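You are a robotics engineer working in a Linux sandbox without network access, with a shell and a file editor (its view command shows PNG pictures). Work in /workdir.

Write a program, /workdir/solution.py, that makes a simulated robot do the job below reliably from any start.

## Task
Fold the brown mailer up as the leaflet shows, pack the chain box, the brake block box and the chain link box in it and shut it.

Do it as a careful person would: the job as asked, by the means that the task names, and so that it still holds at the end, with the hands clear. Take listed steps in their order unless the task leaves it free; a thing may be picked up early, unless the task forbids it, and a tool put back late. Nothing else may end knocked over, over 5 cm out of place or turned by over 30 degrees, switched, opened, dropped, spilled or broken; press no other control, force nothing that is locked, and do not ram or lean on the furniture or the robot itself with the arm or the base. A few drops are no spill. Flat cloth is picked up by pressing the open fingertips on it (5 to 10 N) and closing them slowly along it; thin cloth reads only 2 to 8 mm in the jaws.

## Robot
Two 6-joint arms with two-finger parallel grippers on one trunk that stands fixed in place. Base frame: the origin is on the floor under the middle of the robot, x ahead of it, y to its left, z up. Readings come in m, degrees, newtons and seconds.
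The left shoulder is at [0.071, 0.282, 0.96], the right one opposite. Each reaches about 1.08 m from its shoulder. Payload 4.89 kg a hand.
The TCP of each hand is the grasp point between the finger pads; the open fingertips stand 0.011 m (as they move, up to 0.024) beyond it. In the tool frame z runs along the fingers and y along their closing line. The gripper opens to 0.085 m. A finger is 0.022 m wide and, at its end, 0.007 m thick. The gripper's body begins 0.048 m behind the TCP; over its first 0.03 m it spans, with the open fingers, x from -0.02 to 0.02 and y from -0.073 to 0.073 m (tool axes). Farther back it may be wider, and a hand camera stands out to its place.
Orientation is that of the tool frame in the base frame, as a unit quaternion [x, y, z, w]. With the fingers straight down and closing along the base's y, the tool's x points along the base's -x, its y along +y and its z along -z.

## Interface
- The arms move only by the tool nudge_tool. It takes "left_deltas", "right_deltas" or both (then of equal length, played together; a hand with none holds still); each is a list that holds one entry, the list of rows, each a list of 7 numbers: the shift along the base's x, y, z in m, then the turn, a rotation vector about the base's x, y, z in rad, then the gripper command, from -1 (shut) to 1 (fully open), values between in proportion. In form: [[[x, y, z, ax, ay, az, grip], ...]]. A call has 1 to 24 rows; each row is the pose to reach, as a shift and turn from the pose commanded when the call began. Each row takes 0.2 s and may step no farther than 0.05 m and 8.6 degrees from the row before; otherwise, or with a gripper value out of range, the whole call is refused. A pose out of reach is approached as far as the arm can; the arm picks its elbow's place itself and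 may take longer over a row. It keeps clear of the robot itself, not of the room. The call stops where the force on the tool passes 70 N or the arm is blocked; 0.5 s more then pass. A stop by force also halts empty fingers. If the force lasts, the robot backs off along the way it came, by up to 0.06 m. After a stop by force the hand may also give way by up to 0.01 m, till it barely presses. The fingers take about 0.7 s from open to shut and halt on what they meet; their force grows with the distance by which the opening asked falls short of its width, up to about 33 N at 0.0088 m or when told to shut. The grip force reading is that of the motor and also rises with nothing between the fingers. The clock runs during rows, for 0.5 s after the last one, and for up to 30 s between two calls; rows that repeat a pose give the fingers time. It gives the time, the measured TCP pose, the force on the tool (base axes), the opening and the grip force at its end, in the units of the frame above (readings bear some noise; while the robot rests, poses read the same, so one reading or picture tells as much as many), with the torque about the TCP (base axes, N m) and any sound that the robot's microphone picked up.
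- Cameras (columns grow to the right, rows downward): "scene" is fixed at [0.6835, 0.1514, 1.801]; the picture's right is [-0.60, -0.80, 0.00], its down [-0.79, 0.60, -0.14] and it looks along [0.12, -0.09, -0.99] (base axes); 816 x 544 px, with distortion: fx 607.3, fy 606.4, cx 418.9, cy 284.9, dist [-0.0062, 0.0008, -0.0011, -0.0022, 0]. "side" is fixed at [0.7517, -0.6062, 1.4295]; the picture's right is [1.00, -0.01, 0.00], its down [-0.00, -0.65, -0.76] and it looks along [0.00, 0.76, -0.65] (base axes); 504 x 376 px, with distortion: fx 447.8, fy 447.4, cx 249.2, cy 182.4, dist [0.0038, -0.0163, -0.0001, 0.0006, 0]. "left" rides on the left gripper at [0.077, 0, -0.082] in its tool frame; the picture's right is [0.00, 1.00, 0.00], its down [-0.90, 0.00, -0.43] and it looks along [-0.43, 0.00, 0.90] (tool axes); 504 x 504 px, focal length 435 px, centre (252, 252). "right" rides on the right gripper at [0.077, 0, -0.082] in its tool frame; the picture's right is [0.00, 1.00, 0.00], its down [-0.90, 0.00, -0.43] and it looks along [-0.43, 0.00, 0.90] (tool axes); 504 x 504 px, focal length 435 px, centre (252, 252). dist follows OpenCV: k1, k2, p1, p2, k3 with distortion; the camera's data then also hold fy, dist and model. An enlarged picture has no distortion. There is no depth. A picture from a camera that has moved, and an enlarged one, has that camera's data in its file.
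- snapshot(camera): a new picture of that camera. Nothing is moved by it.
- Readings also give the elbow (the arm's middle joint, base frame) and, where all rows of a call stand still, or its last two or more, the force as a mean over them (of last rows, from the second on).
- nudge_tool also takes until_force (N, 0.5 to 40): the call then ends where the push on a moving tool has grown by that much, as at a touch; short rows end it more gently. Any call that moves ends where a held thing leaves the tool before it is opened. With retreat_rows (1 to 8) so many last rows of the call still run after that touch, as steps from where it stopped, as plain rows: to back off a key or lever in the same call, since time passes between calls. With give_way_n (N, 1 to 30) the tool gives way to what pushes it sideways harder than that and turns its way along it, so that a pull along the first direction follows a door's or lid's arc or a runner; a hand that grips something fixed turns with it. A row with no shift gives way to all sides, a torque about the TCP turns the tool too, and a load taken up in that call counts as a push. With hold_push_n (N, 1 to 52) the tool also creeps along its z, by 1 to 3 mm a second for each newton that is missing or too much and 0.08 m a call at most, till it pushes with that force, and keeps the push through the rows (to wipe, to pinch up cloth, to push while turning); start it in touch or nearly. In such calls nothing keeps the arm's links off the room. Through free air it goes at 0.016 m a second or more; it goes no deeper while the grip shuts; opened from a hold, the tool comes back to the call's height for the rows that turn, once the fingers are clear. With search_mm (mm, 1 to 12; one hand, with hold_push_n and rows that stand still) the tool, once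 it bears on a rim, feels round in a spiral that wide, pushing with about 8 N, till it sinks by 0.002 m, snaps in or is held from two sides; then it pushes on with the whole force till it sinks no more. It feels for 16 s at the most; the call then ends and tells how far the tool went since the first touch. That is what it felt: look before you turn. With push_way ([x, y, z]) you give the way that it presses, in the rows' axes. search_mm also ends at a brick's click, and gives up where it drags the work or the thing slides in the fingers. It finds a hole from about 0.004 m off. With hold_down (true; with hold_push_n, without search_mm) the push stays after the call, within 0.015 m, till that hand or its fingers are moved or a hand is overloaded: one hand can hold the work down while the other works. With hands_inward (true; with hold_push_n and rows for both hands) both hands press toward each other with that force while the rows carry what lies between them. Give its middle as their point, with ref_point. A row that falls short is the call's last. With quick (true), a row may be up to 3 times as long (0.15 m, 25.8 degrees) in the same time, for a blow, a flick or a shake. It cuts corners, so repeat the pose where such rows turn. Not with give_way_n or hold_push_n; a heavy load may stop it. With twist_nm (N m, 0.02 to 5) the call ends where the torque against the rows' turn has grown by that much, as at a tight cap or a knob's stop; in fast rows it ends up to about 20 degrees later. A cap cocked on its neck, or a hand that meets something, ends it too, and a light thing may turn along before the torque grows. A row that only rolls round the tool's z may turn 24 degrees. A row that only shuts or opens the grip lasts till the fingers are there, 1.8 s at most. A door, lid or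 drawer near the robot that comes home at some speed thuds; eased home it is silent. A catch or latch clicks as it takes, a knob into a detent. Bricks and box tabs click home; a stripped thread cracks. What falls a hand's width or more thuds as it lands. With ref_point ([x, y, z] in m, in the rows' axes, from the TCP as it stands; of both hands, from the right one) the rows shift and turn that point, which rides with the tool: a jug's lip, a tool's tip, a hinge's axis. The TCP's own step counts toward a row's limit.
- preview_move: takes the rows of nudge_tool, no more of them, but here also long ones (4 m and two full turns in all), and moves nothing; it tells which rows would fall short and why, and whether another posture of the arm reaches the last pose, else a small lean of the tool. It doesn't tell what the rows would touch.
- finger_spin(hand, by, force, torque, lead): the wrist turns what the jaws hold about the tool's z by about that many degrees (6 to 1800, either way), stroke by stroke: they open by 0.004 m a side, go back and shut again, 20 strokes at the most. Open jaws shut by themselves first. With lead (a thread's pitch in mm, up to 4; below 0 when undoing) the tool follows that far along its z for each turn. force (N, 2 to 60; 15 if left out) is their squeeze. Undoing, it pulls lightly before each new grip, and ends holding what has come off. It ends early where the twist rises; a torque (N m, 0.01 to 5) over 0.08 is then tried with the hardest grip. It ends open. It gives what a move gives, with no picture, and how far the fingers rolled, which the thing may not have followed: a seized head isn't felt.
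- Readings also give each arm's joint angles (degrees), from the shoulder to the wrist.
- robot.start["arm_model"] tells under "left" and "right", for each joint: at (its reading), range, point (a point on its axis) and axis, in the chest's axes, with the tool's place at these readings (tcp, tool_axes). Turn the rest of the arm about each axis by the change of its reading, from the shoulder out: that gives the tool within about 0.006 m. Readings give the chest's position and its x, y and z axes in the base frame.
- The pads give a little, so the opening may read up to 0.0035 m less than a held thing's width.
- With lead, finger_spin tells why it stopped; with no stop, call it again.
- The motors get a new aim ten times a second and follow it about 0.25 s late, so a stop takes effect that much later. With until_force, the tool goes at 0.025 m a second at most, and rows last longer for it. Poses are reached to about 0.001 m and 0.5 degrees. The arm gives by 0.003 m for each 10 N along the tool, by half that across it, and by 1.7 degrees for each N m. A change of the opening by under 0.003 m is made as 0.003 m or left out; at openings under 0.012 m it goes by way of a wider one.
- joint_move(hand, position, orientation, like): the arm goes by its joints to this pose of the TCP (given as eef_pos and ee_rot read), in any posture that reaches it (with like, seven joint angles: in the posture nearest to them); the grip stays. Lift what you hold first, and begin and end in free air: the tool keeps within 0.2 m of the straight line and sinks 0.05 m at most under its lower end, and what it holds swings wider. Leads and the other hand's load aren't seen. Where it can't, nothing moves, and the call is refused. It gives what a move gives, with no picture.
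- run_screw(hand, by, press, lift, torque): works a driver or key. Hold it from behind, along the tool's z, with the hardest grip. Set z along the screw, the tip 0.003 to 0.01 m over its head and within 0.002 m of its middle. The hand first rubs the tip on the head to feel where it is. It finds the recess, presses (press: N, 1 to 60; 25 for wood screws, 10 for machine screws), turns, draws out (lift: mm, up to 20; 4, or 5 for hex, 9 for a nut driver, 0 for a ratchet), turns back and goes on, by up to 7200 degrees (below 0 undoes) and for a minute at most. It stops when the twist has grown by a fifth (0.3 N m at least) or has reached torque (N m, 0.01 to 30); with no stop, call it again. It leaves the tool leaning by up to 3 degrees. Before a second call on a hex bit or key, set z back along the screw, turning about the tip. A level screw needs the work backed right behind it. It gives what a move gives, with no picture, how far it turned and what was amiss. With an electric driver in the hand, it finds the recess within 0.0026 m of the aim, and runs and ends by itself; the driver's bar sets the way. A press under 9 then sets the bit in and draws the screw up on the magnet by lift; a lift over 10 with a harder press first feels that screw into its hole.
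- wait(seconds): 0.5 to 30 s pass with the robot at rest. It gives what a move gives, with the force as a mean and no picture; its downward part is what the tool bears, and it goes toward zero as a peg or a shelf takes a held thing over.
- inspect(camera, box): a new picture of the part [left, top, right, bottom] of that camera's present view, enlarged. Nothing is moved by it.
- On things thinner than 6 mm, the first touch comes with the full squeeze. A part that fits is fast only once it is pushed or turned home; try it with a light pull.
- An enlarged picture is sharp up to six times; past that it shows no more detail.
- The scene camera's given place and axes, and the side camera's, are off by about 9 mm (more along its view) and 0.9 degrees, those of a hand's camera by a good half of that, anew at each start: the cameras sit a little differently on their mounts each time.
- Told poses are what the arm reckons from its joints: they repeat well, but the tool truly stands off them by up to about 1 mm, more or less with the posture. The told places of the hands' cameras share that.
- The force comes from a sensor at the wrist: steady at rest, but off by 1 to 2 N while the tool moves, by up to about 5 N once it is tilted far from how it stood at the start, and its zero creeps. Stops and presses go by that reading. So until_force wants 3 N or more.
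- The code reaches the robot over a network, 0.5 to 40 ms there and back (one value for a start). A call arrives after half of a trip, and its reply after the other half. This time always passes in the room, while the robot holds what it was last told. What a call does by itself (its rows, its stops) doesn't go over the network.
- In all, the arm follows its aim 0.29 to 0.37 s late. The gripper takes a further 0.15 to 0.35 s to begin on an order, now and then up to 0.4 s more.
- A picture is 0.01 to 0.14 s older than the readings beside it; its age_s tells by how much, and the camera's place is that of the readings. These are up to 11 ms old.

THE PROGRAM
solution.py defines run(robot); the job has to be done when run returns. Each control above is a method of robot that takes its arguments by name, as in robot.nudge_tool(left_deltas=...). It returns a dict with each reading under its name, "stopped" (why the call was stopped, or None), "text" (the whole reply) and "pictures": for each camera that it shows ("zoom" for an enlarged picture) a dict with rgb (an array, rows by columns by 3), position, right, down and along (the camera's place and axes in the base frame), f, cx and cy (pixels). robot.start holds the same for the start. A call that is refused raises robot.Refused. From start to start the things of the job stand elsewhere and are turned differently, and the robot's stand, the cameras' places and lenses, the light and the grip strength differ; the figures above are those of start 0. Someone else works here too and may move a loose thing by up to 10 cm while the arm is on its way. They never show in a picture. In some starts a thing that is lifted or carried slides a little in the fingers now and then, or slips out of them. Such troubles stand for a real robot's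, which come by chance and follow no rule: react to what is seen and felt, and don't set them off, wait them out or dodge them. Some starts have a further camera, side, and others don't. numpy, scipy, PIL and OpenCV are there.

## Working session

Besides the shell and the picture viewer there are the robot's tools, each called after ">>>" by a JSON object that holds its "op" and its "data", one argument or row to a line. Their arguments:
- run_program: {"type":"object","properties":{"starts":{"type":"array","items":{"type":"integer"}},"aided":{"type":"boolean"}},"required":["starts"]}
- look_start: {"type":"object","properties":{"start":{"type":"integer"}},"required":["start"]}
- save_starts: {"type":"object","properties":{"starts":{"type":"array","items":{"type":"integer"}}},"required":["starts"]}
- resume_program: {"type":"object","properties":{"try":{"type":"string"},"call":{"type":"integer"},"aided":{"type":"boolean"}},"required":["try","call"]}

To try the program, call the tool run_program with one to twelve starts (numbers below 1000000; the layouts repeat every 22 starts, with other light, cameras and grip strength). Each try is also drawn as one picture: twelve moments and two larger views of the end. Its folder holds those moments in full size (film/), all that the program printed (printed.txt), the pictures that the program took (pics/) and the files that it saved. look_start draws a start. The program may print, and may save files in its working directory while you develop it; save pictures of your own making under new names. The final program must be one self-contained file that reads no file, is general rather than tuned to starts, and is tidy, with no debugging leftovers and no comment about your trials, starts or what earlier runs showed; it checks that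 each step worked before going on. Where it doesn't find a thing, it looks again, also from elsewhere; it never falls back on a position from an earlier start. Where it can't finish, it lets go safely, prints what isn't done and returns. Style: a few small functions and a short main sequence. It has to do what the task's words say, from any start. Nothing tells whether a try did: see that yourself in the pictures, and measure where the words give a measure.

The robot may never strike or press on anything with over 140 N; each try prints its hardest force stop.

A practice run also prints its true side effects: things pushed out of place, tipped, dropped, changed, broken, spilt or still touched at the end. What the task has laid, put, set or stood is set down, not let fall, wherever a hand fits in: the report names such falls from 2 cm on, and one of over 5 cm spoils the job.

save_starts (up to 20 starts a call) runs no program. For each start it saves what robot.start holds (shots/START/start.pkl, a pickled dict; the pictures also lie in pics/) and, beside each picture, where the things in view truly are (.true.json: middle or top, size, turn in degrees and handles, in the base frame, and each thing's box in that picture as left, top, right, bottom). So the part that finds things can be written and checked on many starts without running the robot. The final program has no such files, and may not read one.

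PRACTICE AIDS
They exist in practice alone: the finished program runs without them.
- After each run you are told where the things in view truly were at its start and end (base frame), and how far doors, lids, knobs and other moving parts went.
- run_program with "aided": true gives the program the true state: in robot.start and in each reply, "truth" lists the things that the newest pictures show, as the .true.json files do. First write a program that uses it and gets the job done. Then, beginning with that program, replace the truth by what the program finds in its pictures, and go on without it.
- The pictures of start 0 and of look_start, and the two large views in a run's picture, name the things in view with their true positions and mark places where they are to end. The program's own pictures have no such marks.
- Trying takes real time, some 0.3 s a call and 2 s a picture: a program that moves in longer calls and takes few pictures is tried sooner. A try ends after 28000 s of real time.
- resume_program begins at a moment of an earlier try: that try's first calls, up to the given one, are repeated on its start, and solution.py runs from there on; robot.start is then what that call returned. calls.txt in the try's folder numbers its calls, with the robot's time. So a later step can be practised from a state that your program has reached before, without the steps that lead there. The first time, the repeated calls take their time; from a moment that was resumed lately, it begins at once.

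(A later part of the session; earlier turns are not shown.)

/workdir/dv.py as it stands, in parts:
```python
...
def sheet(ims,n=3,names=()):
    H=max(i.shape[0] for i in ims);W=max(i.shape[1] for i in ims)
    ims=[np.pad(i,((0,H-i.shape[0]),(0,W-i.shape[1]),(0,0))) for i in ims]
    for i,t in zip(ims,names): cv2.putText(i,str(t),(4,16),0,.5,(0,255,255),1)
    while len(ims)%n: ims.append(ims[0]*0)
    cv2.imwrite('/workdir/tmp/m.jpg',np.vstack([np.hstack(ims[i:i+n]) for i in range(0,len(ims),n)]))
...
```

>>> {"op": "run_program", "data": {
  "starts": [136,137,138,139,140,141,142,143,144,145,146,147]
}}

```text
start 136: the program ran to its end; ended at 688 s after 311 calls; force stops 0; side effects: none; picture: runs/094_start136/film.png
truly, at the start (base frame, m): brown mailer middle [0.709, 0.219, 0.741], turned -94.0 degrees; chain box middle [0.902, -0.111, 0.758], turned -83.0 degrees; brown mailer inside top [0.713, 0.218, 0.743], turned -94.0 degrees; brake block box middle [0.815, -0.123, 0.758], turned -88.0 degrees; chain link box middle [0.729, -0.122, 0.757], turned -81.0 degrees; brown mailer front wall middle [0.617, 0.226, 0.741], turned to -0.0 degrees (shut 90.0, open 0.0); brown mailer left front ear middle [0.627, 0.341, 0.741], turned to -0.0 degrees (shut 90.0, open 0.0); brown mailer right front ear middle [0.609, 0.111, 0.741], turned to -0.0 degrees (shut 90.0, open 0.0); brown mailer left outer wall middle [0.72, 0.348, 0.741], turned to -0.0 degrees (shut 90.0, open 0.0); brown mailer right outer wall middle [0.699, 0.089, 0.741], turned to -0.0 degrees (shut 90.0, open 0.0); brown mailer left wall top middle [0.723, 0.388, 0.741], turned to 0.0 degrees (shut 90.0, open 0.0); brown mailer back wall middle [0.802, 0.211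, 0.741], turned to -0.0 degrees (shut 90.0, open 0.0); brown mailer right wall top middle [0.696, 0.049, 0.741], turned to 0.0 degrees (shut 90.0, open 0.0); brown mailer left inner wall middle [0.726, 0.427, 0.741], turned to 0.0 degrees (shut 90.0, open 0.0); brown mailer left back ear middle [0.81, 0.326, 0.741], turned to 0.0 degrees (shut 90.0, open 0.0); brown mailer right back ear middle [0.792, 0.097, 0.741], turned to 0.0 degrees (shut 90.0, open 0.0)
truly, at the end (base frame, m): brown mailer middle [0.666, 0.209, 0.741], turned -90.0 degrees; chain box middle [0.664, 0.203, 0.752], turned -89.0 degrees; brown mailer inside top [0.67, 0.209, 0.743], turned -90.0 degrees; brake block box middle [0.668, 0.198, 0.77], turned -179.0 degrees; chain link box middle [0.667, 0.199, 0.787], turned 179.0 degrees; brown mailer left wall top middle [0.666, 0.299, 0.814], turned to 91.7 degrees (shut 90.0, open 0.0); brown mailer left front ear middle [0.635, 0.299, 0.777], turned to 89.5 degrees (shut 90.0, open 0.0); brown mailer left outer wall middle [0.666, 0.303, 0.778], turned to 89.6 degrees (shut 90.0, open 0.0); brown mailer left lid wing middle [0.668, 0.289, 0.787], turned to 94.0 degrees (shut 90.0, open 0.0); brown mailer left inner wall middle [0.666, 0.295, 0.778], turned to 87.7 degrees (shut 90.0, open 0.0); brown mailer left back ear middle [0.697, 0.299, 0.776], turned to 89.5 degrees (shut 90.0, open 0.0)
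truly, parts that move: brown mailer front wall turns from 90 (shut) to 0 (open) degrees: -0 at the start, -4.6 to 138.4 on the way, 89.5 at the end; brown mailer left front ear turns from 90 (shut) to 0 (open) degrees: -0 at the start, -6.9 to 165.2 on the way, 89.5 at the end; brown mailer right front ear turns from 90 (shut) to 0 (open) degrees: -0 at the start, -6.9 to 165.4 on the way, 89.5 at the end; brown mailer left outer wall turns from 90 (shut) to 0 (open) degrees: -0 at the start, -0 to 90.4 on the way, 89.6 at the end; brown mailer right outer wall turns from 90 (shut) to 0 (open) degrees: -0 at the start, -0.1 to 90.4 on the way, 89.6 at the end; brown mailer left wall top turns from 90 (shut) to 0 (open) degrees: 0 at the start, -0.1 to 94.9 on the way, 91.7 at the end; brown mailer back wall turns from 90 (shut) to 0 (open) degrees: -0 at the start, -1.4 to 130.4 on the way, 90.8 at the end; brown mailer right wall top turns from 90 (shut) to 0 (open) degrees: 0 at the start, -0.3 to 93.9 on the way, 89.6 at the end
The mailer is folded, packed and shut.

start 137: the program ran to its end; ended at 684 s after 311 calls; force stops 0; side effects: none; picture: runs/094_start137/film.png
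truly, at the start (base frame, m): brown mailer middle [0.755, 0.317, 0.741], turned -84.0 degrees; chain box middle [0.774, 0.001, 0.758], turned -2.0 degrees; brown mailer inside top [0.758, 0.318, 0.743], turned -84.0 degrees; brake block box middle [0.773, -0.088, 0.758], turned -7.0 degrees; chain link box middle [0.758, -0.172, 0.757], turned 0.0 degrees; brown mailer front wall middle [0.662, 0.307, 0.741], turned to 0.0 degrees (shut 90.0, open 0.0); brown mailer left front ear middle [0.651, 0.422, 0.741], turned to -0.0 degrees (shut 90.0, open 0.0); brown mailer right front ear middle [0.676, 0.193, 0.741], turned to -0.0 degrees (shut 90.0, open 0.0); brown mailer left outer wall middle [0.741, 0.446, 0.741], turned to -0.0 degrees (shut 90.0, open 0.0); brown mailer left wall top middle [0.737, 0.486, 0.741], turned to 0.0 degrees (shut 90.0, open 0.0); order board middle [0.768, -0.087, 0.744], turned -4.0 degrees; brown mailer right outer wall middle [0.768, 0.188, 0.741], turned to -0.0 degrees (shut 90.0, open 0.0); brown mailer left inner wall middle [0.732, 0.525, 0.741], turned to 0.0 degrees (shut 90.0, open 0.0); brown mailer back wall middle [0.847, 0.327, 0.741], turned to -0.0 degrees (shut 90.0, open 0.0); brown mailer left back ear middle [0.833, 0.441, 0.741], turned to 0.0 degrees (shut 90.0, open 0.0); brown mailer right wall top middle [0.772, 0.148, 0.741], turned to 0.0 degrees (shut 90.0, open 0.0)
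truly, at the end (base frame, m): brown mailer middle [0.673, 0.204, 0.741], turned -87.0 degrees; chain box middle [0.673, 0.196, 0.752], turned 93.0 degrees; brown mailer inside top [0.677, 0.204, 0.743], turned -87.0 degrees; brake block box middle [0.674, 0.195, 0.77], turned 3.0 degrees; chain link box middle [0.677, 0.196, 0.787], turned 3.0 degrees; brown mailer left wall top middle [0.669, 0.294, 0.814], turned to 91.7 degrees (shut 90.0, open 0.0); brown mailer left front ear middle [0.637, 0.293, 0.777], turned to 89.5 degrees (shut 90.0, open 0.0); brown mailer left outer wall middle [0.669, 0.298, 0.778], turned to 89.6 degrees (shut 90.0, open 0.0); brown mailer left lid wing middle [0.671, 0.284, 0.786], turned to 94.8 degrees (shut 90.0, open 0.0); brown mailer left inner wall middle [0.669, 0.29, 0.778], turned to 87.7 degrees (shut 90.0, open 0.0); brown mailer left back ear middle [0.699, 0.296, 0.776], turned to 89.5 degrees (shut 90.0, open 0.0)
truly, parts that move: brown mailer front wall turns from 90 (shut) to 0 (open) degrees: 0 at the start, -4.3 to 138.1 on the way, 89.3 at the end; brown mailer left front ear turns from 90 (shut) to 0 (open) degrees: -0 at the start, -6.3 to 165 on the way, 89.5 at the end; brown mailer right front ear turns from 90 (shut) to 0 (open) degrees: -0 at the start, -6.3 to 163.8 on the way, 89.5 at the end; brown mailer left outer wall turns from 90 (shut) to 0 (open) degrees: -0 at the start, -0 to 90.4 on the way, 89.6 at the end; brown mailer left wall top turns from 90 (shut) to 0 (open) degrees: 0 at the start, -0.4 to 94.8 on the way, 91.7 at the end; brown mailer right outer wall turns from 90 (shut) to 0 (open) degrees: -0 at the start, -0 to 90.4 on the way, 89.6 at the end; brown mailer left inner wall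 turns from 90 (shut) to 0 (open) degrees: 0 at the start, 0 to 151 on the way, 87.7 at the end; brown mailer back wall turns from 90 (shut) to 0 (open) degrees: -0 at the start, -1.1 to 130.5 on the way, 91 at the end
The mailer is folded, packed and shut.

start 138: the program ran to its end; ended at 693 s after 313 calls; force stops 0; side effects: none; picture: runs/094_start138/film.png
truly, at the start (base frame, m): brown mailer middle [0.755, 0.229, 0.741], turned -75.0 degrees; chain box middle [0.881, -0.161, 0.758], turned -93.0 degrees; brown mailer inside top [0.759, 0.23, 0.743], turned -75.0 degrees; brake block box middle [0.793, -0.157, 0.758], turned -98.0 degrees; chain link box middle [0.71, -0.14, 0.757], turned -91.0 degrees; brown mailer front wall middle [0.666, 0.204, 0.741], turned to 0.0 degrees (shut 90.0, open 0.0); brown mailer left front ear middle [0.636, 0.316, 0.741], turned to -0.0 degrees (shut 90.0, open 0.0); brown mailer right front ear middle [0.697, 0.093, 0.741], turned to -0.0 degrees (shut 90.0, open 0.0); brown mailer left outer wall middle [0.721, 0.354, 0.741], turned to -0.0 degrees (shut 90.0, open 0.0); brown mailer left wall top middle [0.711, 0.393, 0.741], turned to 0.0 degrees (shut 90.0, open 0.0); order board middle [0.794, -0.152, 0.744], turned -95.0 degrees; brown mailer right outer wall middle [0.789, 0.103, 0.741], turned to -0.0 degrees (shut 90.0, open 0.0); brown mailer left inner wall middle [0.7, 0.43, 0.741], turned to 0.0 degrees (shut 90.0, open 0.0); brown mailer right wall top middle [0.799, 0.065, 0.741], turned to 0.0 degrees (shut 90.0, open 0.0); brown mailer back wall middle [0.845, 0.253, 0.741], turned to -0.0 degrees (shut 90.0, open 0.0); brown mailer right inner wall middle [0.81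, 0.027, 0.741], turned to 0.0 degrees (shut 90.0, open 0.0)
truly, at the end (base frame, m): brown mailer middle [0.672, 0.204, 0.741], turned -89.0 degrees; chain box middle [0.672, 0.193, 0.752], turned -89.0 degrees; brown mailer inside top [0.676, 0.204, 0.743], turned -89.0 degrees; brake block box middle [0.674, 0.193, 0.77], turned -179.0 degrees; chain link box middle [0.675, 0.193, 0.787], turned -179.0 degrees; brown mailer left wall top middle [0.67, 0.294, 0.814], turned to 91.3 degrees (shut 90.0, open 0.0); brown mailer left front ear middle [0.639, 0.294, 0.777], turned to 89.5 degrees (shut 90.0, open 0.0); brown mailer left outer wall middle [0.67, 0.298, 0.778], turned to 89.6 degrees (shut 90.0, open 0.0); brown mailer left lid wing middle [0.672, 0.284, 0.787], turned to 95.4 degrees (shut 90.0, open 0.0); brown mailer left inner wall middle [0.67, 0.291, 0.778], turned to 88.1 degrees (shut 90.0, open 0.0); brown mailer left back ear middle [0.701, 0.295, 0.776], turned to 89.5 degrees (shut 90.0, open 0.0)
truly, parts that move: brown mailer front wall turns from 90 (shut) to 0 (open) degrees: 0 at the start, -4.5 to 138.8 on the way, 89.3 at the end; brown mailer left front ear turns from 90 (shut) to 0 (open) degrees: -0 at the start, -7.6 to 164.9 on the way, 89.5 at the end; brown mailer right front ear turns from 90 (shut) to 0 (open) degrees: -0 at the start, -7.6 to 162.2 on the way, 89.5 at the end; brown mailer left outer wall turns from 90 (shut) to 0 (open) degrees: -0 at the start, -0 to 90.4 on the way, 89.6 at the end; brown mailer left wall top turns from 90 (shut) to 0 (open) degrees: 0 at the start, -0.1 to 94.3 on the way, 91.3 at the end; brown mailer right outer wall turns from 90 (shut) to 0 (open) degrees: -0 at the start,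 -0 to 90.4 on the way, 89.6 at the end; brown mailer left inner wall turns from 90 (shut) to 0 (open) degrees: 0 at the start, 0 to 150.1 on the way, 88.1 at the end; brown mailer right wall top turns from 90 (shut) to 0 (open) degrees: 0 at the start, -0.2 to 94 on the way, 90 at the end
The mailer is folded, packed and shut.

start 139: the program ran to its end; ended at 688 s after 313 calls; force stops 0; side effects: none; picture: runs/094_start139/film.png
truly, at the start (base frame, m): brown mailer middle [0.77, 0.287, 0.741], turned -78.0 degrees; chain box middle [0.845, -0.12, 0.758], turned -32.0 degrees; brown mailer inside top [0.774, 0.288, 0.743], turned -78.0 degrees; brake block box middle [0.801, -0.196, 0.758], turned -37.0 degrees; chain link box middle [0.746, -0.262, 0.757], turned -30.0 degrees; brown mailer front wall middle [0.679, 0.268, 0.741], turned to 0.0 degrees (shut 90.0, open 0.0); brown mailer left front ear middle [0.657, 0.381, 0.741], turned to -0.0 degrees (shut 90.0, open 0.0); brown mailer right front ear middle [0.704, 0.156, 0.741], turned to -0.0 degrees (shut 90.0, open 0.0); brown mailer left outer wall middle [0.744, 0.414, 0.741], turned to -0.0 degrees (shut 90.0, open 0.0); brown mailer right outer wall middle [0.797, 0.16, 0.741], turned to -0.0 degrees (shut 90.0, open 0.0); brown mailer back wall middle [0.861, 0.306, 0.741], turned to -0.0 degrees (shut 90.0, open 0.0); brown mailer left wall top middle [0.736, 0.453, 0.741], turned to 0.0 degrees (shut 90.0, open 0.0); order board middle [0.797, -0.193, 0.744], turned -34.0 degrees; brown mailer right wall top middle [0.805, 0.121, 0.741], turned to 0.0 degrees (shut 90.0, open 0.0); brown mailer left back ear middle [0.836, 0.418, 0.741], turned to 0.0 degrees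 (shut 90.0, open 0.0); brown mailer right back ear middle [0.883, 0.193, 0.741], turned to 0.0 degrees (shut 90.0, open 0.0)
truly, at the end (base frame, m): brown mailer middle [0.673, 0.205, 0.741], turned -90.0 degrees; chain box middle [0.673, 0.197, 0.752], turned 88.0 degrees; brake block box middle [0.678, 0.194, 0.77], turned 0.0 degrees; chain link box middle [0.676, 0.194, 0.787], turned -1.0 degrees; brown mailer left wall top middle [0.673, 0.295, 0.814], turned to 92.1 degrees (shut 90.0, open 0.0); brown mailer left front ear middle [0.642, 0.295, 0.777], turned to 89.5 degrees (shut 90.0, open 0.0); brown mailer left outer wall middle [0.673, 0.298, 0.778], turned to 89.6 degrees (shut 90.0, open 0.0); brown mailer left lid wing middle [0.674, 0.285, 0.787], turned to 94.4 degrees (shut 90.0, open 0.0); brown mailer left inner wall middle [0.673, 0.291, 0.778], turned to 87.3 degrees (shut 90.0, open 0.0)
truly, parts that move: brown mailer front wall turns from 90 (shut) to 0 (open) degrees: 0 at the start, -4 to 137.1 on the way, 89.5 at the end; brown mailer left front ear turns from 90 (shut) to 0 (open) degrees: -0 at the start, -4.5 to 164.2 on the way, 89.5 at the end; brown mailer right front ear turns from 90 (shut) to 0 (open) degrees: -0 at the start, -4.5 to 165 on the way, 89.5 at the end; brown mailer left outer wall turns from 90 (shut) to 0 (open) degrees: -0 at the start, -0.1 to 90.4 on the way, 89.6 at the end; brown mailer right outer wall turns from 90 (shut) to 0 (open) degrees: -0 at the start, -0 to 90.4 on the way, 89.6 at the end; brown mailer back wall turns from 90 (shut) to 0 (open) degrees: -0 at the start, -0.8 to 130.1 on the way, 90.8 at the end; brown mailer left wall top turns from 90 (shut) to 0 (open) degrees: 0 at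 the start, -0.2 to 94.7 on the way, 92.1 at the end; brown mailer right wall top turns from 90 (shut) to 0 (open) degrees: 0 at the start, -0.3 to 94 on the way, 89.7 at the end
The mailer is folded, packed and shut.

start 140: the program ran to its end; ended at 736 s after 324 calls; force stops 0; side effects: none; picture: runs/094_start140/film.png
truly, at the start (base frame, m): brown mailer middle [0.77, 0.237, 0.741], turned -28.0 degrees; chain box middle [0.816, -0.18, 0.758], turned 114.0 degrees; brown mailer inside top [0.772, 0.24, 0.743], turned -28.0 degrees; brake block box middle [0.895, -0.143, 0.758], turned 109.0 degrees; chain link box middle [0.978, -0.119, 0.757], turned 116.0 degrees; brown mailer left inner wall middle [0.586, 0.336, 0.741], turned to -0.0 degrees (shut 90.0, open 0.0); brown mailer left wall top middle [0.621, 0.317, 0.741], turned to -0.0 degrees (shut 90.0, open 0.0); brown mailer left outer wall middle [0.656, 0.298, 0.741], turned to -0.0 degrees (shut 90.0, open 0.0); brown mailer left front ear middle [0.626, 0.21, 0.741], turned to -0.0 degrees (shut 90.0, open 0.0); brown mailer left back ear middle [0.712, 0.372, 0.741], turned to 0.0 degrees (shut 90.0, open 0.0); brown mailer front wall middle [0.727, 0.155, 0.741], turned to 0.0 degrees (shut 90.0, open 0.0); brown mailer left lid wing middle [0.761, 0.45, 0.741], turned to 0.0 degrees (shut 90.0, open 0.0); brown mailer back wall middle [0.814, 0.319, 0.741], turned to -0.0 degrees (shut 90.0, open 0.0); brown mailer lid middle [0.858, 0.399, 0.741], turned to -0.0 degrees (shut 90.0, open 0.0); brown mailer right front ear middle [0.829, 0.102, 0.741], turned to -0.0 degrees (shut 90.0, open 0.0)
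truly, at the end (base frame, m): brown mailer middle [0.664, 0.207, 0.741], turned -89.0 degrees; chain box middle [0.663, 0.196, 0.752], turned -91.0 degrees; brown mailer inside top [0.668, 0.207, 0.743], turned -89.0 degrees; brake block box middle [0.665, 0.196, 0.77], turned 1.0 degrees; chain link box middle [0.662, 0.197, 0.787], turned 180.0 degrees; brown mailer left wall top middle [0.664, 0.297, 0.814], turned to 91.8 degrees (shut 90.0, open 0.0); brown mailer left front ear middle [0.632, 0.297, 0.777], turned to 89.5 degrees (shut 90.0, open 0.0); brown mailer left outer wall middle [0.664, 0.301, 0.778], turned to 89.6 degrees (shut 90.0, open 0.0); brown mailer left lid wing middle [0.665, 0.287, 0.787], turned to 95.2 degrees (shut 90.0, open 0.0); brown mailer left inner wall middle [0.664, 0.294, 0.778], turned to 87.7 degrees (shut 90.0, open 0.0); brown mailer left back ear middle [0.694, 0.298, 0.776], turned to 89.5 degrees (shut 90.0, open 0.0)
truly, parts that move: brown mailer left inner wall turns from 90 (shut) to 0 (open) degrees: -0 at the start, -0 to 149.7 on the way, 87.7 at the end; brown mailer left wall top turns from 90 (shut) to 0 (open) degrees: -0 at the start, -0.2 to 94.9 on the way, 91.8 at the end; brown mailer left outer wall turns from 90 (shut) to 0 (open) degrees: -0 at the start, -0 to 90.4 on the way, 89.6 at the end; brown mailer left front ear turns from 90 (shut) to 0 (open) degrees: -0 at the start, -5.6 to 165.5 on the way, 89.5 at the end; brown mailer left back ear turns from 90 (shut) to 0 (open) degrees: 0 at the start, 0 to 165.2 on the way, 89.5 at the end; brown mailer front wall turns from 90 (shut) to 0 (open) degrees: 0 at the start, -4.4 to 137.8 on the way, 89.4 at the end; brown mailer left lid wing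 turns from 90 (shut) to 0 (open) degrees: 0 at the start, -0.2 to 172 on the way, 95.2 at the end; brown mailer back wall turns from 90 (shut) to 0 (open) degrees: -0 at the start, -1.5 to 130.3 on the way, 90.9 at the end
The mailer is folded, packed and shut.

start 141: the program ran to its end; ended at 725 s after 330 calls; force stops 0; side effects: none; picture: runs/094_start141/film.png
truly, at the start (base frame, m): brown mailer middle [0.757, 0.157, 0.741], turned -87.0 degrees; chain box middle [0.927, -0.193, 0.758], turned -69.0 degrees; brown mailer inside top [0.761, 0.157, 0.743], turned -87.0 degrees; brake block box middle [0.846, -0.227, 0.758], turned -74.0 degrees; chain link box middle [0.763, -0.246, 0.757], turned -67.0 degrees; brown mailer front wall middle [0.664, 0.152, 0.741], turned to 0.0 degrees (shut 90.0, open 0.0); brown mailer left front ear middle [0.659, 0.267, 0.741], turned to -0.0 degrees (shut 90.0, open 0.0); brown mailer right front ear middle [0.671, 0.037, 0.741], turned to -0.0 degrees (shut 90.0, open 0.0); order board middle [0.844, -0.222, 0.744], turned -71.0 degrees; brown mailer left outer wall middle [0.75, 0.287, 0.741], turned to -0.0 degrees (shut 90.0, open 0.0); brown mailer left wall top middle [0.748, 0.326, 0.741], turned to 0.0 degrees (shut 90.0, open 0.0); brown mailer right outer wall middle [0.764, 0.027, 0.741], turned to -0.0 degrees (shut 90.0, open 0.0); brown mailer left inner wall middle [0.746, 0.366, 0.741], turned to 0.0 degrees (shut 90.0, open 0.0); brown mailer right wall top middle [0.766, -0.013, 0.741], turned to 0.0 degrees (shut 90.0, open 0.0); brown mailer right inner wall middle [0.768, -0.052, 0.741], turned to 0.0 degrees (shut 90.0, open 0.0)
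truly, at the end (base frame, m): brown mailer middle [0.673, 0.204, 0.741], turned -88.0 degrees; chain box middle [0.672, 0.198, 0.752], turned 94.0 degrees; brown mailer inside top [0.677, 0.204, 0.743], turned -88.0 degrees; brake block box middle [0.678, 0.192, 0.77], turned -178.0 degrees; chain link box middle [0.676, 0.193, 0.787], turned 3.0 degrees; brown mailer left wall top middle [0.67, 0.295, 0.814], turned to 91.8 degrees (shut 90.0, open 0.0); brown mailer left front ear middle [0.639, 0.294, 0.777], turned to 89.5 degrees (shut 90.0, open 0.0); brown mailer left outer wall middle [0.67, 0.298, 0.778], turned to 89.6 degrees (shut 90.0, open 0.0); brown mailer left lid wing middle [0.672, 0.284, 0.787], turned to 95.5 degrees (shut 90.0, open 0.0); brown mailer left inner wall middle [0.67, 0.291, 0.778], turned to 87.6 degrees (shut 90.0, open 0.0); brown mailer left back ear middle [0.701, 0.295, 0.776], turned to 89.5 degrees (shut 90.0, open 0.0)
truly, parts that move: brown mailer front wall turns from 90 (shut) to 0 (open) degrees: 0 at the start, -4.4 to 138.4 on the way, 89.4 at the end; brown mailer left front ear turns from 90 (shut) to 0 (open) degrees: -0 at the start, -6.8 to 163.5 on the way, 89.5 at the end; brown mailer right front ear turns from 90 (shut) to 0 (open) degrees: -0 at the start, -6.8 to 164.2 on the way, 89.5 at the end; brown mailer left outer wall turns from 90 (shut) to 0 (open) degrees: -0 at the start, -0 to 90.4 on the way, 89.6 at the end; brown mailer left wall top turns from 90 (shut) to 0 (open) degrees: 0 at the start, -0.1 to 94.6 on the way, 91.8 at the end; brown mailer right outer wall turns from 90 (shut) to 0 (open) degrees: -0 at the start, -0 to 90.4 on the way, 89.6 at the end; brown mailer left inner wall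 turns from 90 (shut) to 0 (open) degrees: 0 at the start, 0 to 150.5 on the way, 87.6 at the end; brown mailer right wall top turns from 90 (shut) to 0 (open) degrees: 0 at the start, -0.3 to 93.9 on the way, 89.8 at the end
Looking again: the fingers had no room round the brake block box.
The mailer is folded, packed and shut.

start 142: the program ran to its end; ended at 727 s after 329 calls; force stops 0; side effects: none; picture: runs/094_start142/film.png
truly, at the start (base frame, m): brown mailer middle [0.775, 0.222, 0.741], turned -73.0 degrees; chain box middle [0.692, -0.272, 0.758], turned 163.0 degrees; brown mailer inside top [0.778, 0.224, 0.743], turned -73.0 degrees; brake block box middle [0.717, -0.187, 0.758], turned 158.0 degrees; chain link box middle [0.753, -0.11, 0.757], turned 165.0 degrees; brown mailer left front ear middle [0.653, 0.305, 0.741], turned to -0.0 degrees (shut 90.0, open 0.0); brown mailer front wall middle [0.686, 0.195, 0.741], turned to 0.0 degrees (shut 90.0, open 0.0); brown mailer left outer wall middle [0.736, 0.346, 0.741], turned to -0.0 degrees (shut 90.0, open 0.0); brown mailer right front ear middle [0.722, 0.085, 0.741], turned to -0.0 degrees (shut 90.0, open 0.0); brown mailer left wall top middle [0.724, 0.385, 0.741], turned to 0.0 degrees (shut 90.0, open 0.0); brown mailer left inner wall middle [0.712, 0.422, 0.741], turned to 0.0 degrees (shut 90.0, open 0.0); brown mailer right outer wall middle [0.814, 0.098, 0.741], turned to -0.0 degrees (shut 90.0, open 0.0); brown mailer left back ear middle [0.828, 0.36, 0.741], turned to 0.0 degrees (shut 90.0, open 0.0); brown mailer back wall middle [0.864, 0.25, 0.741], turned to -0.0 degrees (shut 90.0, open 0.0); brown mailer right wall top middle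 [0.825, 0.06, 0.741], turned to 0.0 degrees (shut 90.0, open 0.0); order board middle [0.721, -0.189, 0.744], turned 161.0 degrees
truly, at the end (base frame, m): brown mailer middle [0.672, 0.203, 0.741], turned -87.0 degrees; chain box middle [0.673, 0.194, 0.752], turned -87.0 degrees; brown mailer inside top [0.676, 0.203, 0.743], turned -87.0 degrees; brake block box middle [0.675, 0.191, 0.77], turned -177.0 degrees; chain link box middle [0.674, 0.191, 0.787], turned -176.0 degrees; brown mailer left wall top middle [0.668, 0.293, 0.814], turned to 91.5 degrees (shut 90.0, open 0.0); brown mailer left front ear middle [0.636, 0.291, 0.777], turned to 89.5 degrees (shut 90.0, open 0.0); brown mailer left outer wall middle [0.668, 0.296, 0.778], turned to 89.6 degrees (shut 90.0, open 0.0); brown mailer left inner wall middle [0.668, 0.289, 0.778], turned to 87.9 degrees (shut 90.0, open 0.0); brown mailer left lid wing middle [0.67, 0.282, 0.785], turned to 95.4 degrees (shut 90.0, open 0.0); brown mailer left back ear middle [0.699, 0.294, 0.776], turned to 89.5 degrees (shut 90.0, open 0.0)
truly, parts that move: brown mailer left front ear turns from 90 (shut) to 0 (open) degrees: -0 at the start, -8.5 to 164.6 on the way, 89.5 at the end; brown mailer front wall turns from 90 (shut) to 0 (open) degrees: 0 at the start, -4.1 to 139.2 on the way, 89.4 at the end; brown mailer left outer wall turns from 90 (shut) to 0 (open) degrees: -0 at the start, -0 to 90.4 on the way, 89.6 at the end; brown mailer right front ear turns from 90 (shut) to 0 (open) degrees: -0 at the start, -8.5 to 162.5 on the way, 89.5 at the end; brown mailer left wall top turns from 90 (shut) to 0 (open) degrees: 0 at the start, -0.2 to 94.3 on the way, 91.5 at the end; brown mailer left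 inner wall turns from 90 (shut) to 0 (open) degrees: 0 at the start, 0 to 150.5 on the way, 87.9 at the end; brown mailer right outer wall turns from 90 (shut) to 0 (open) degrees: -0 at the start, -0 to 90.4 on the way, 89.6 at the end; brown mailer left back ear turns from 90 (shut) to 0 (open) degrees: 0 at the start, 0 to 165.4 on the way, 89.5 at the end
Looking again: the carton is not in the fingers.
The mailer is folded, packed and shut.

start 143: the program ran to its end; ended at 696 s after 312 calls; force stops 0; side effects: none; picture: runs/094_start143/film.png
truly, at the start (base frame, m): brown mailer middle [0.723, 0.216, 0.741], turned -67.0 degrees; chain box middle [0.889, -0.133, 0.758], turned -77.0 degrees; brown mailer inside top [0.727, 0.218, 0.743], turned -67.0 degrees; brake block box middle [0.803, -0.155, 0.758], turned -82.0 degrees; chain link box middle [0.718, -0.162, 0.757], turned -75.0 degrees; brown mailer left inner wall middle [0.643, 0.409, 0.741], turned to 0.0 degrees (shut 90.0, open 0.0); brown mailer left wall top middle [0.658, 0.373, 0.741], turned to 0.0 degrees (shut 90.0, open 0.0); brown mailer left outer wall middle [0.673, 0.336, 0.741], turned to -0.0 degrees (shut 90.0, open 0.0); brown mailer left back ear middle [0.763, 0.358, 0.741], turned to 0.0 degrees (shut 90.0, open 0.0); order board middle [0.803, -0.15, 0.744], turned -79.0 degrees; brown mailer left front ear middle [0.594, 0.287, 0.741], turned to -0.0 degrees (shut 90.0, open 0.0); brown mailer left lid wing middle [0.851, 0.388, 0.741], turned to 0.0 degrees (shut 90.0, open 0.0); brown mailer back wall middle [0.809, 0.252, 0.741], turned to -0.0 degrees (shut 90.0, open 0.0); brown mailer front wall middle [0.638, 0.18, 0.741], turned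 to 0.0 degrees (shut 90.0, open 0.0); brown mailer lid middle [0.893, 0.288, 0.741], turned to -0.0 degrees (shut 90.0, open 0.0); brown mailer right front ear middle [0.683, 0.075, 0.741], turned to -0.0 degrees (shut 90.0, open 0.0)
truly, at the end (base frame, m): brown mailer middle [0.673, 0.208, 0.741], turned -89.0 degrees; chain box middle [0.67, 0.2, 0.752], turned -91.0 degrees; brown mailer inside top [0.677, 0.208, 0.743], turned -89.0 degrees; brake block box middle [0.675, 0.198, 0.77], turned -178.0 degrees; chain link box middle [0.672, 0.198, 0.787], turned -179.0 degrees; brown mailer left wall top middle [0.671, 0.298, 0.814], turned to 91.8 degrees (shut 90.0, open 0.0); brown mailer left front ear middle [0.639, 0.298, 0.777], turned to 89.5 degrees (shut 90.0, open 0.0); brown mailer left outer wall middle [0.671, 0.302, 0.778], turned to 89.6 degrees (shut 90.0, open 0.0); brown mailer left lid wing middle [0.671, 0.288, 0.789], turned to 94.5 degrees (shut 90.0, open 0.0); brown mailer left inner wall middle [0.671, 0.295, 0.778], turned to 87.6 degrees (shut 90.0, open 0.0); brown mailer left back ear middle [0.701, 0.299, 0.776], turned to 89.5 degrees (shut 90.0, open 0.0)
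truly, parts that move: brown mailer left inner wall turns from 90 (shut) to 0 (open) degrees: 0 at the start, 0 to 149.4 on the way, 87.6 at the end; brown mailer left wall top turns from 90 (shut) to 0 (open) degrees: 0 at the start, -0.2 to 95 on the way, 91.8 at the end; brown mailer left outer wall turns from 90 (shut) to 0 (open) degrees: -0 at the start, -0 to 90.5 on the way, 89.6 at the end; brown mailer left back ear turns from 90 (shut) to 0 (open) degrees: 0 at the start, 0 to 161.6 on the way, 89.5 at the end; brown mailer left front ear turns from 90 (shut) to 0 (open) degrees: -0 at the start, -4.2 to 164.5 on the way, 89.5 at the end; brown mailer left lid wing turns from 90 (shut) to 0 (open) degrees: 0 at the start, -0.1 to 171.3 on the way, 94.5 at the end; brown mailer back wall turns from 90 (shut) to 0 (open) degrees: -0 at the start, -1.3 to 129.9 on the way, 91 at the end; brown mailer front wall turns from 90 (shut) to 0 (open) degrees: 0 at the start, -4.4 to 136.9 on the way, 89.3 at the end
The mailer is folded, packed and shut.

start 144: the program ran to its end; ended at 710 s after 319 calls; force stops 0; side effects: none; picture: runs/094_start144/film.png
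truly, at the start (base frame, m): brown mailer middle [0.752, 0.211, 0.741], turned -90.0 degrees; chain box middle [0.687, -0.18, 0.758], turned 104.0 degrees; brown mailer inside top [0.756, 0.211, 0.743], turned -90.0 degrees; brake block box middle [0.772, -0.157, 0.758], turned 99.0 degrees; chain link box middle [0.857, -0.148, 0.757], turned 106.0 degrees; brown mailer front wall middle [0.66, 0.211, 0.741], turned to 0.0 degrees (shut 90.0, open 0.0); brown mailer left front ear middle [0.661, 0.326, 0.741], turned to -0.0 degrees (shut 90.0, open 0.0); brown mailer left outer wall middle [0.752, 0.341, 0.741], turned to -0.0 degrees (shut 90.0, open 0.0); brown mailer left wall top middle [0.752, 0.381, 0.741], turned to 0.0 degrees (shut 90.0, open 0.0); brown mailer right front ear middle [0.661, 0.096, 0.741], turned to -0.0 degrees (shut 90.0, open 0.0); brown mailer left inner wall middle [0.752, 0.42, 0.741], turned to 0.0 degrees (shut 90.0, open 0.0); brown mailer back wall middle [0.846, 0.212, 0.741], turned to -0.0 degrees (shut 90.0, open 0.0); brown mailer left back ear middle [0.844, 0.327, 0.741], turned to 0.0 degrees (shut 90.0, open 0.0); brown mailer right outer wall middle [0.753, 0.081, 0.741], turned to -0.0 degrees (shut 90.0, open 0.0); brown mailer right wall top middle [0.753, 0.042, 0.741], turned to 0.0 degrees (shut 90.0, open 0.0); brown mailer right back ear middle [0.844, 0.096, 0.741], turned to 0.0 degrees (shut 90.0, open 0.0)
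truly, at the end (base frame, m): brown mailer middle [0.666, 0.208, 0.741], turned -90.0 degrees; chain box middle [0.665, 0.203, 0.752], turned 90.0 degrees; brown mailer inside top [0.67, 0.208, 0.743], turned -90.0 degrees; brake block box middle [0.671, 0.198, 0.77], turned 0.0 degrees; chain link box middle [0.673, 0.198, 0.787], turned 0.0 degrees; brown mailer left wall top middle [0.667, 0.298, 0.814], turned to 91.5 degrees (shut 90.0, open 0.0); brown mailer left front ear middle [0.635, 0.298, 0.777], turned to 89.5 degrees (shut 90.0, open 0.0); brown mailer left outer wall middle [0.667, 0.302, 0.778], turned to 89.6 degrees (shut 90.0, open 0.0); brown mailer left lid wing middle [0.668, 0.288, 0.787], turned to 95.2 degrees (shut 90.0, open 0.0); brown mailer left inner wall middle [0.667, 0.294, 0.778], turned to 87.9 degrees (shut 90.0, open 0.0); brown mailer left back ear middle [0.698, 0.298, 0.776], turned to 89.5 degrees (shut 90.0, open 0.0)
truly, parts that move: brown mailer front wall turns from 90 (shut) to 0 (open) degrees: 0 at the start, -4.2 to 138.1 on the way, 89.4 at the end; brown mailer left front ear turns from 90 (shut) to 0 (open) degrees: -0 at the start, -6.1 to 164.2 on the way, 89.5 at the end; brown mailer left outer wall turns from 90 (shut) to 0 (open) degrees: -0 at the start, -0 to 90.5 on the way, 89.6 at the end; brown mailer left wall top turns from 90 (shut) to 0 (open) degrees: 0 at the start, -0.3 to 94.6 on the way, 91.5 at the end; brown mailer right front ear turns from 90 (shut) to 0 (open) degrees: -0 at the start, -6.1 to 165.1 on the way, 89.5 at the end; brown mailer left inner wall turns from 90 (shut) to 0 (open) degrees: 0 at the start, 0 to 150.1 on the way, 87.9 at the end; brown mailer back wall turns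 from 90 (shut) to 0 (open) degrees: -0 at the start, -1.2 to 129.8 on the way, 91 at the end; brown mailer left back ear turns from 90 (shut) to 0 (open) degrees: 0 at the start, 0 to 163.6 on the way, 89.5 at the end
Looking again: the brake block box has moved.
The mailer is folded, packed and shut.

start 145: the program ran to its end; ended at 697 s after 310 calls; force stops 0; side effects: none; picture: runs/094_start145/film.png
truly, at the start (base frame, m): brown mailer middle [0.76, 0.342, 0.741], turned -99.0 degrees; chain box middle [0.695, -0.043, 0.758], turned 75.0 degrees; brown mailer inside top [0.764, 0.342, 0.743], turned -99.0 degrees; brake block box middle [0.78, -0.064, 0.758], turned 70.0 degrees; chain link box middle [0.859, -0.097, 0.757], turned 77.0 degrees; order board middle [0.779, -0.069, 0.744], turned 73.0 degrees; brown mailer front wall middle [0.669, 0.357, 0.741], turned to 0.0 degrees (shut 90.0, open 0.0); brown mailer left front ear middle [0.688, 0.471, 0.741], turned to -0.0 degrees (shut 90.0, open 0.0); brown mailer right front ear middle [0.651, 0.244, 0.741], turned to -0.0 degrees (shut 90.0, open 0.0); brown mailer right inner wall middle [0.726, 0.136, 0.741], turned to 0.0 degrees (shut 90.0, open 0.0); brown mailer left outer wall middle [0.781, 0.471, 0.741], turned to -0.0 degrees (shut 90.0, open 0.0); brown mailer right outer wall middle [0.739, 0.214, 0.741], turned to -0.0 degrees (shut 90.0, open 0.0); brown mailer left wall top middle [0.788, 0.51, 0.741], turned to 0.0 degrees (shut 90.0, open 0.0); brown mailer right wall top middle [0.733, 0.175, 0.741], turned to 0.0 degrees (shut 90.0, open 0.0); brown mailer back wall middle [0.852, 0.327, 0.741], turned to -0.0 degrees (shut 90.0, open 0.0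); brown mailer left inner wall middle [0.794, 0.549, 0.741], turned to 0.0 degrees (shut 90.0, open 0.0)
truly, at the end (base frame, m): brown mailer middle [0.677, 0.201, 0.741], turned -86.0 degrees; chain box middle [0.676, 0.192, 0.752], turned 94.0 degrees; brown mailer inside top [0.681, 0.202, 0.743], turned -86.0 degrees; brake block box middle [0.678, 0.191, 0.77], turned 5.0 degrees; chain link box middle [0.678, 0.19, 0.787], turned 4.0 degrees; brown mailer left wall top middle [0.671, 0.291, 0.814], turned to 91.6 degrees (shut 90.0, open 0.0); brown mailer left front ear middle [0.639, 0.289, 0.777], turned to 89.5 degrees (shut 90.0, open 0.0); brown mailer left outer wall middle [0.67, 0.295, 0.778], turned to 89.6 degrees (shut 90.0, open 0.0); brown mailer left lid wing middle [0.673, 0.281, 0.787], turned to 94.5 degrees (shut 90.0, open 0.0); brown mailer left inner wall middle [0.671, 0.288, 0.778], turned to 87.8 degrees (shut 90.0, open 0.0); brown mailer left back ear middle [0.701, 0.293, 0.776], turned to 89.5 degrees (shut 90.0, open 0.0)
truly, parts that move: brown mailer front wall turns from 90 (shut) to 0 (open) degrees: 0 at the start, -4.3 to 137.6 on the way, 89.6 at the end; brown mailer left front ear turns from 90 (shut) to 0 (open) degrees: -0 at the start, -5.3 to 164 on the way, 89.5 at the end; brown mailer right front ear turns from 90 (shut) to 0 (open) degrees: -0 at the start, -5.3 to 164.1 on the way, 89.5 at the end; brown mailer right inner wall turns from 90 (shut) to 0 (open) degrees: 0 at the start, 0 to 147.5 on the way, 89.5 at the end; brown mailer left outer wall turns from 90 (shut) to 0 (open) degrees: -0 at the start, -0 to 90.4 on the way, 89.6 at the end; brown mailer right outer wall turns from 90 (shut)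 to 0 (open) degrees: -0 at the start, -0 to 90.4 on the way, 89.6 at the end; brown mailer left wall top turns from 90 (shut) to 0 (open) degrees: 0 at the start, -0.3 to 94.8 on the way, 91.6 at the end; brown mailer right wall top turns from 90 (shut) to 0 (open) degrees: 0 at the start, -0.2 to 93.6 on the way, 89.9 at the end
The mailer is folded, packed and shut.

start 146: the program ran to its end; ended at 684 s after 310 calls; force stops 0; side effects: none; picture: runs/094_start146/film.png
truly, at the start (base frame, m): brown mailer middle [0.77, 0.22, 0.741], turned -89.0 degrees; chain box middle [0.786, -0.267, 0.758], turned 173.0 degrees; brown mailer inside top [0.774, 0.22, 0.743], turned -89.0 degrees; brake block box middle [0.795, -0.179, 0.758], turned 168.0 degrees; chain link box middle [0.818, -0.097, 0.757], turned 175.0 degrees; brown mailer left front ear middle [0.676, 0.333, 0.741], turned to -0.0 degrees (shut 90.0, open 0.0); brown mailer left outer wall middle [0.767, 0.35, 0.741], turned to -0.0 degrees (shut 90.0, open 0.0); brown mailer left wall top middle [0.766, 0.39, 0.741], turned to 0.0 degrees (shut 90.0, open 0.0); brown mailer left inner wall middle [0.766, 0.429, 0.741], turned to 0.0 degrees (shut 90.0, open 0.0); brown mailer front wall middle [0.677, 0.218, 0.741], turned to 0.0 degrees (shut 90.0, open 0.0); brown mailer left back ear middle [0.859, 0.337, 0.741], turned to 0.0 degrees (shut 90.0, open 0.0); brown mailer back wall middle [0.863, 0.222, 0.741], turned to -0.0 degrees (shut 90.0, open 0.0); brown mailer left lid wing middle [0.951, 0.332, 0.741], turned to 0.0 degrees (shut 90.0, open 0.0); brown mailer right front ear middle [0.68, 0.103, 0.741], turned to -0.0 degrees (shut 90.0, open 0.0);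 order board middle [0.8, -0.18, 0.744], turned 171.0 degrees; brown mailer right outer wall middle [0.772, 0.09, 0.741], turned to -0.0 degrees (shut 90.0, open 0.0)
truly, at the end (base frame, m): brown mailer middle [0.678, 0.204, 0.741], turned -86.0 degrees; chain box middle [0.678, 0.197, 0.752], turned -86.0 degrees; brown mailer inside top [0.682, 0.204, 0.743], turned -86.0 degrees; brake block box middle [0.684, 0.194, 0.77], turned -176.0 degrees; chain link box middle [0.683, 0.193, 0.787], turned -176.0 degrees; brown mailer left wall top middle [0.672, 0.294, 0.814], turned to 92.0 degrees (shut 90.0, open 0.0); brown mailer left front ear middle [0.641, 0.292, 0.777], turned to 89.5 degrees (shut 90.0, open 0.0); brown mailer left outer wall middle [0.672, 0.297, 0.778], turned to 89.6 degrees (shut 90.0, open 0.0); brown mailer left lid wing middle [0.674, 0.283, 0.788], turned to 95.0 degrees (shut 90.0, open 0.0); brown mailer left inner wall middle [0.673, 0.29, 0.778], turned to 87.5 degrees (shut 90.0, open 0.0); brown mailer left back ear middle [0.703, 0.296, 0.776], turned to 89.5 degrees (shut 90.0, open 0.0)
truly, parts that move: brown mailer left front ear turns from 90 (shut) to 0 (open) degrees: -0 at the start, -5.7 to 164.3 on the way, 89.5 at the end; brown mailer left outer wall turns from 90 (shut) to 0 (open) degrees: -0 at the start, -0 to 90.4 on the way, 89.6 at the end; brown mailer left wall top turns from 90 (shut) to 0 (open) degrees: 0 at the start, -0.2 to 95 on the way, 92 at the end; brown mailer left inner wall turns from 90 (shut) to 0 (open) degrees: 0 at the start, 0 to 149.4 on the way, 87.5 at the end; brown mailer front wall turns from 90 (shut) to 0 (open) degrees: 0 at the start, -4 to 137.8 on the way, 89.7 at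 the end; brown mailer left back ear turns from 90 (shut) to 0 (open) degrees: 0 at the start, 0 to 163.5 on the way, 89.5 at the end; brown mailer back wall turns from 90 (shut) to 0 (open) degrees: -0 at the start, -0.8 to 130.8 on the way, 90.6 at the end; brown mailer left lid wing turns from 90 (shut) to 0 (open) degrees: 0 at the start, -0.3 to 172 on the way, 95 at the end
The mailer is folded, packed and shut.

start 147: the program ran to its end; ended at 690 s after 313 calls; force stops 0; side effects: none; picture: runs/094_start147/film.png
truly, at the start (base frame, m): brown mailer middle [0.757, 0.11, 0.741], turned -81.0 degrees; chain box middle [0.899, -0.236, 0.758], turned -76.0 degrees; brown mailer inside top [0.761, 0.111, 0.743], turned -81.0 degrees; brake block box middle [0.814, -0.259, 0.758], turned -81.0 degrees; chain link box middle [0.729, -0.267, 0.757], turned -74.0 degrees; brown mailer front wall middle [0.666, 0.097, 0.741], turned to 0.0 degrees (shut 90.0, open 0.0); brown mailer left front ear middle [0.65, 0.211, 0.741], turned to -0.0 degrees (shut 90.0, open 0.0); order board middle [0.813, -0.254, 0.744], turned -78.0 degrees; brown mailer right front ear middle [0.684, -0.017, 0.741], turned to -0.0 degrees (shut 90.0, open 0.0); brown mailer left outer wall middle [0.738, 0.239, 0.741], turned to -0.0 degrees (shut 90.0, open 0.0); brown mailer left wall top middle [0.732, 0.278, 0.741], turned to 0.0 degrees (shut 90.0, open 0.0); brown mailer left inner wall middle [0.726, 0.317, 0.741], turned to 0.0 degrees (shut 90.0, open 0.0); brown mailer right outer wall middle [0.777, -0.018, 0.741], turned to -0.0 degrees (shut 90.0, open 0.0); brown mailer right wall top middle [0.783, -0.058, 0.741], turned to 0.0 degrees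 (shut 90.0, open 0.0); brown mailer back wall middle [0.85, 0.124, 0.741], turned to -0.0 degrees (shut 90.0, open 0.0); brown mailer right inner wall middle [0.788, -0.096, 0.741], turned to 0.0 degrees (shut 90.0, open 0.0)
truly, at the end (base frame, m): brown mailer middle [0.681, 0.195, 0.741], turned -90.0 degrees; chain box middle [0.681, 0.19, 0.752], turned -89.0 degrees; brown mailer inside top [0.685, 0.195, 0.743], turned -90.0 degrees; brake block box middle [0.687, 0.184, 0.77], turned -179.0 degrees; chain link box middle [0.684, 0.185, 0.787], turned -178.0 degrees; brown mailer left wall top middle [0.68, 0.285, 0.814], turned to 91.7 degrees (shut 90.0, open 0.0); brown mailer left front ear middle [0.649, 0.285, 0.777], turned to 89.5 degrees (shut 90.0, open 0.0); brown mailer left outer wall middle [0.68, 0.289, 0.778], turned to 89.6 degrees (shut 90.0, open 0.0); brown mailer left lid wing middle [0.682, 0.275, 0.786], turned to 93.8 degrees (shut 90.0, open 0.0); brown mailer left inner wall middle [0.68, 0.281, 0.778], turned to 87.7 degrees (shut 90.0, open 0.0)
truly, parts that move: brown mailer front wall turns from 90 (shut) to 0 (open) degrees: 0 at the start, -4.1 to 137.9 on the way, 89.3 at the end; brown mailer left front ear turns from 90 (shut) to 0 (open) degrees: -0 at the start, -5.9 to 162.5 on the way, 89.5 at the end; brown mailer right front ear turns from 90 (shut) to 0 (open) degrees: -0 at the start, -5.9 to 163.8 on the way, 89.5 at the end; brown mailer left outer wall turns from 90 (shut) to 0 (open) degrees: -0 at the start, -0 to 90.4 on the way, 89.6 at the end; brown mailer left wall top turns from 90 (shut) to 0 (open) degrees: 0 at the start, -0.3 to 95 on the way, 91.7 at the end; brown mailer left inner wall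 turns from 90 (shut) to 0 (open) degrees: 0 at the start, 0 to 150.5 on the way, 87.7 at the end; brown mailer right outer wall turns from 90 (shut) to 0 (open) degrees: -0 at the start, -0 to 90.4 on the way, 89.6 at the end; brown mailer right wall top turns from 90 (shut) to 0 (open) degrees: 0 at the start, -0.2 to 93.3 on the way, 89.6 at the end
The mailer is folded, packed and shut.
```

```bash
cd /workdir; cat > ends.py <<'E'
from dv import *
R=sorted(glob.glob(f'runs/{sys.argv[1]}_*')); ims=[]
for r in R:
    im=cv2.imread(sorted(glob.glob(r+'/pics/*_left.png'))[-1])[20:300,110:420]
    ims.append((255*(im/255)**.75).astype(np.uint8))
sheet(ims,4,[r[-3:] for r in R])
E
python3 ends.py 094; tail -12 runs/094_start143/calls.txt | tr '\n' ';'; for d in runs/093_*; do grep 'shut_lid:28' $d/log.txt | sed 's/.*\(L([-0-9,]*)\).* \(l=[0-9]*\).*/\1 \2/'; done | tr '\n' ';'
```

```text
301 668.5 s nudge_tool;302 673.8 s nudge_tool;303 674.7 s nudge_tool;304 677.8 s nudge_tool;305 681.3 s wait;306 682.4 s nudge_tool;307 686.5 s nudge_tool;308 688.9 s nudge_tool;309 689.0 s snapshot;310 689.0 s inspect;311 694.3 s nudge_tool;312 696.1 s nudge_tool;L(-51,15,75) l=90;L(-50,15,76) l=89;L(-51,15,76) l=89;L(-50,14,75) l=90;L(-51,15,76) l=88;L(-51,15,75) l=89;L(-51,14,75) l=90;L(-51,15,75) l=90;L(-51,15,75) l=90;L(-50,14,76) l=88;L(-51,15,74) l=90;L(-52,15,75) l=89;
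```

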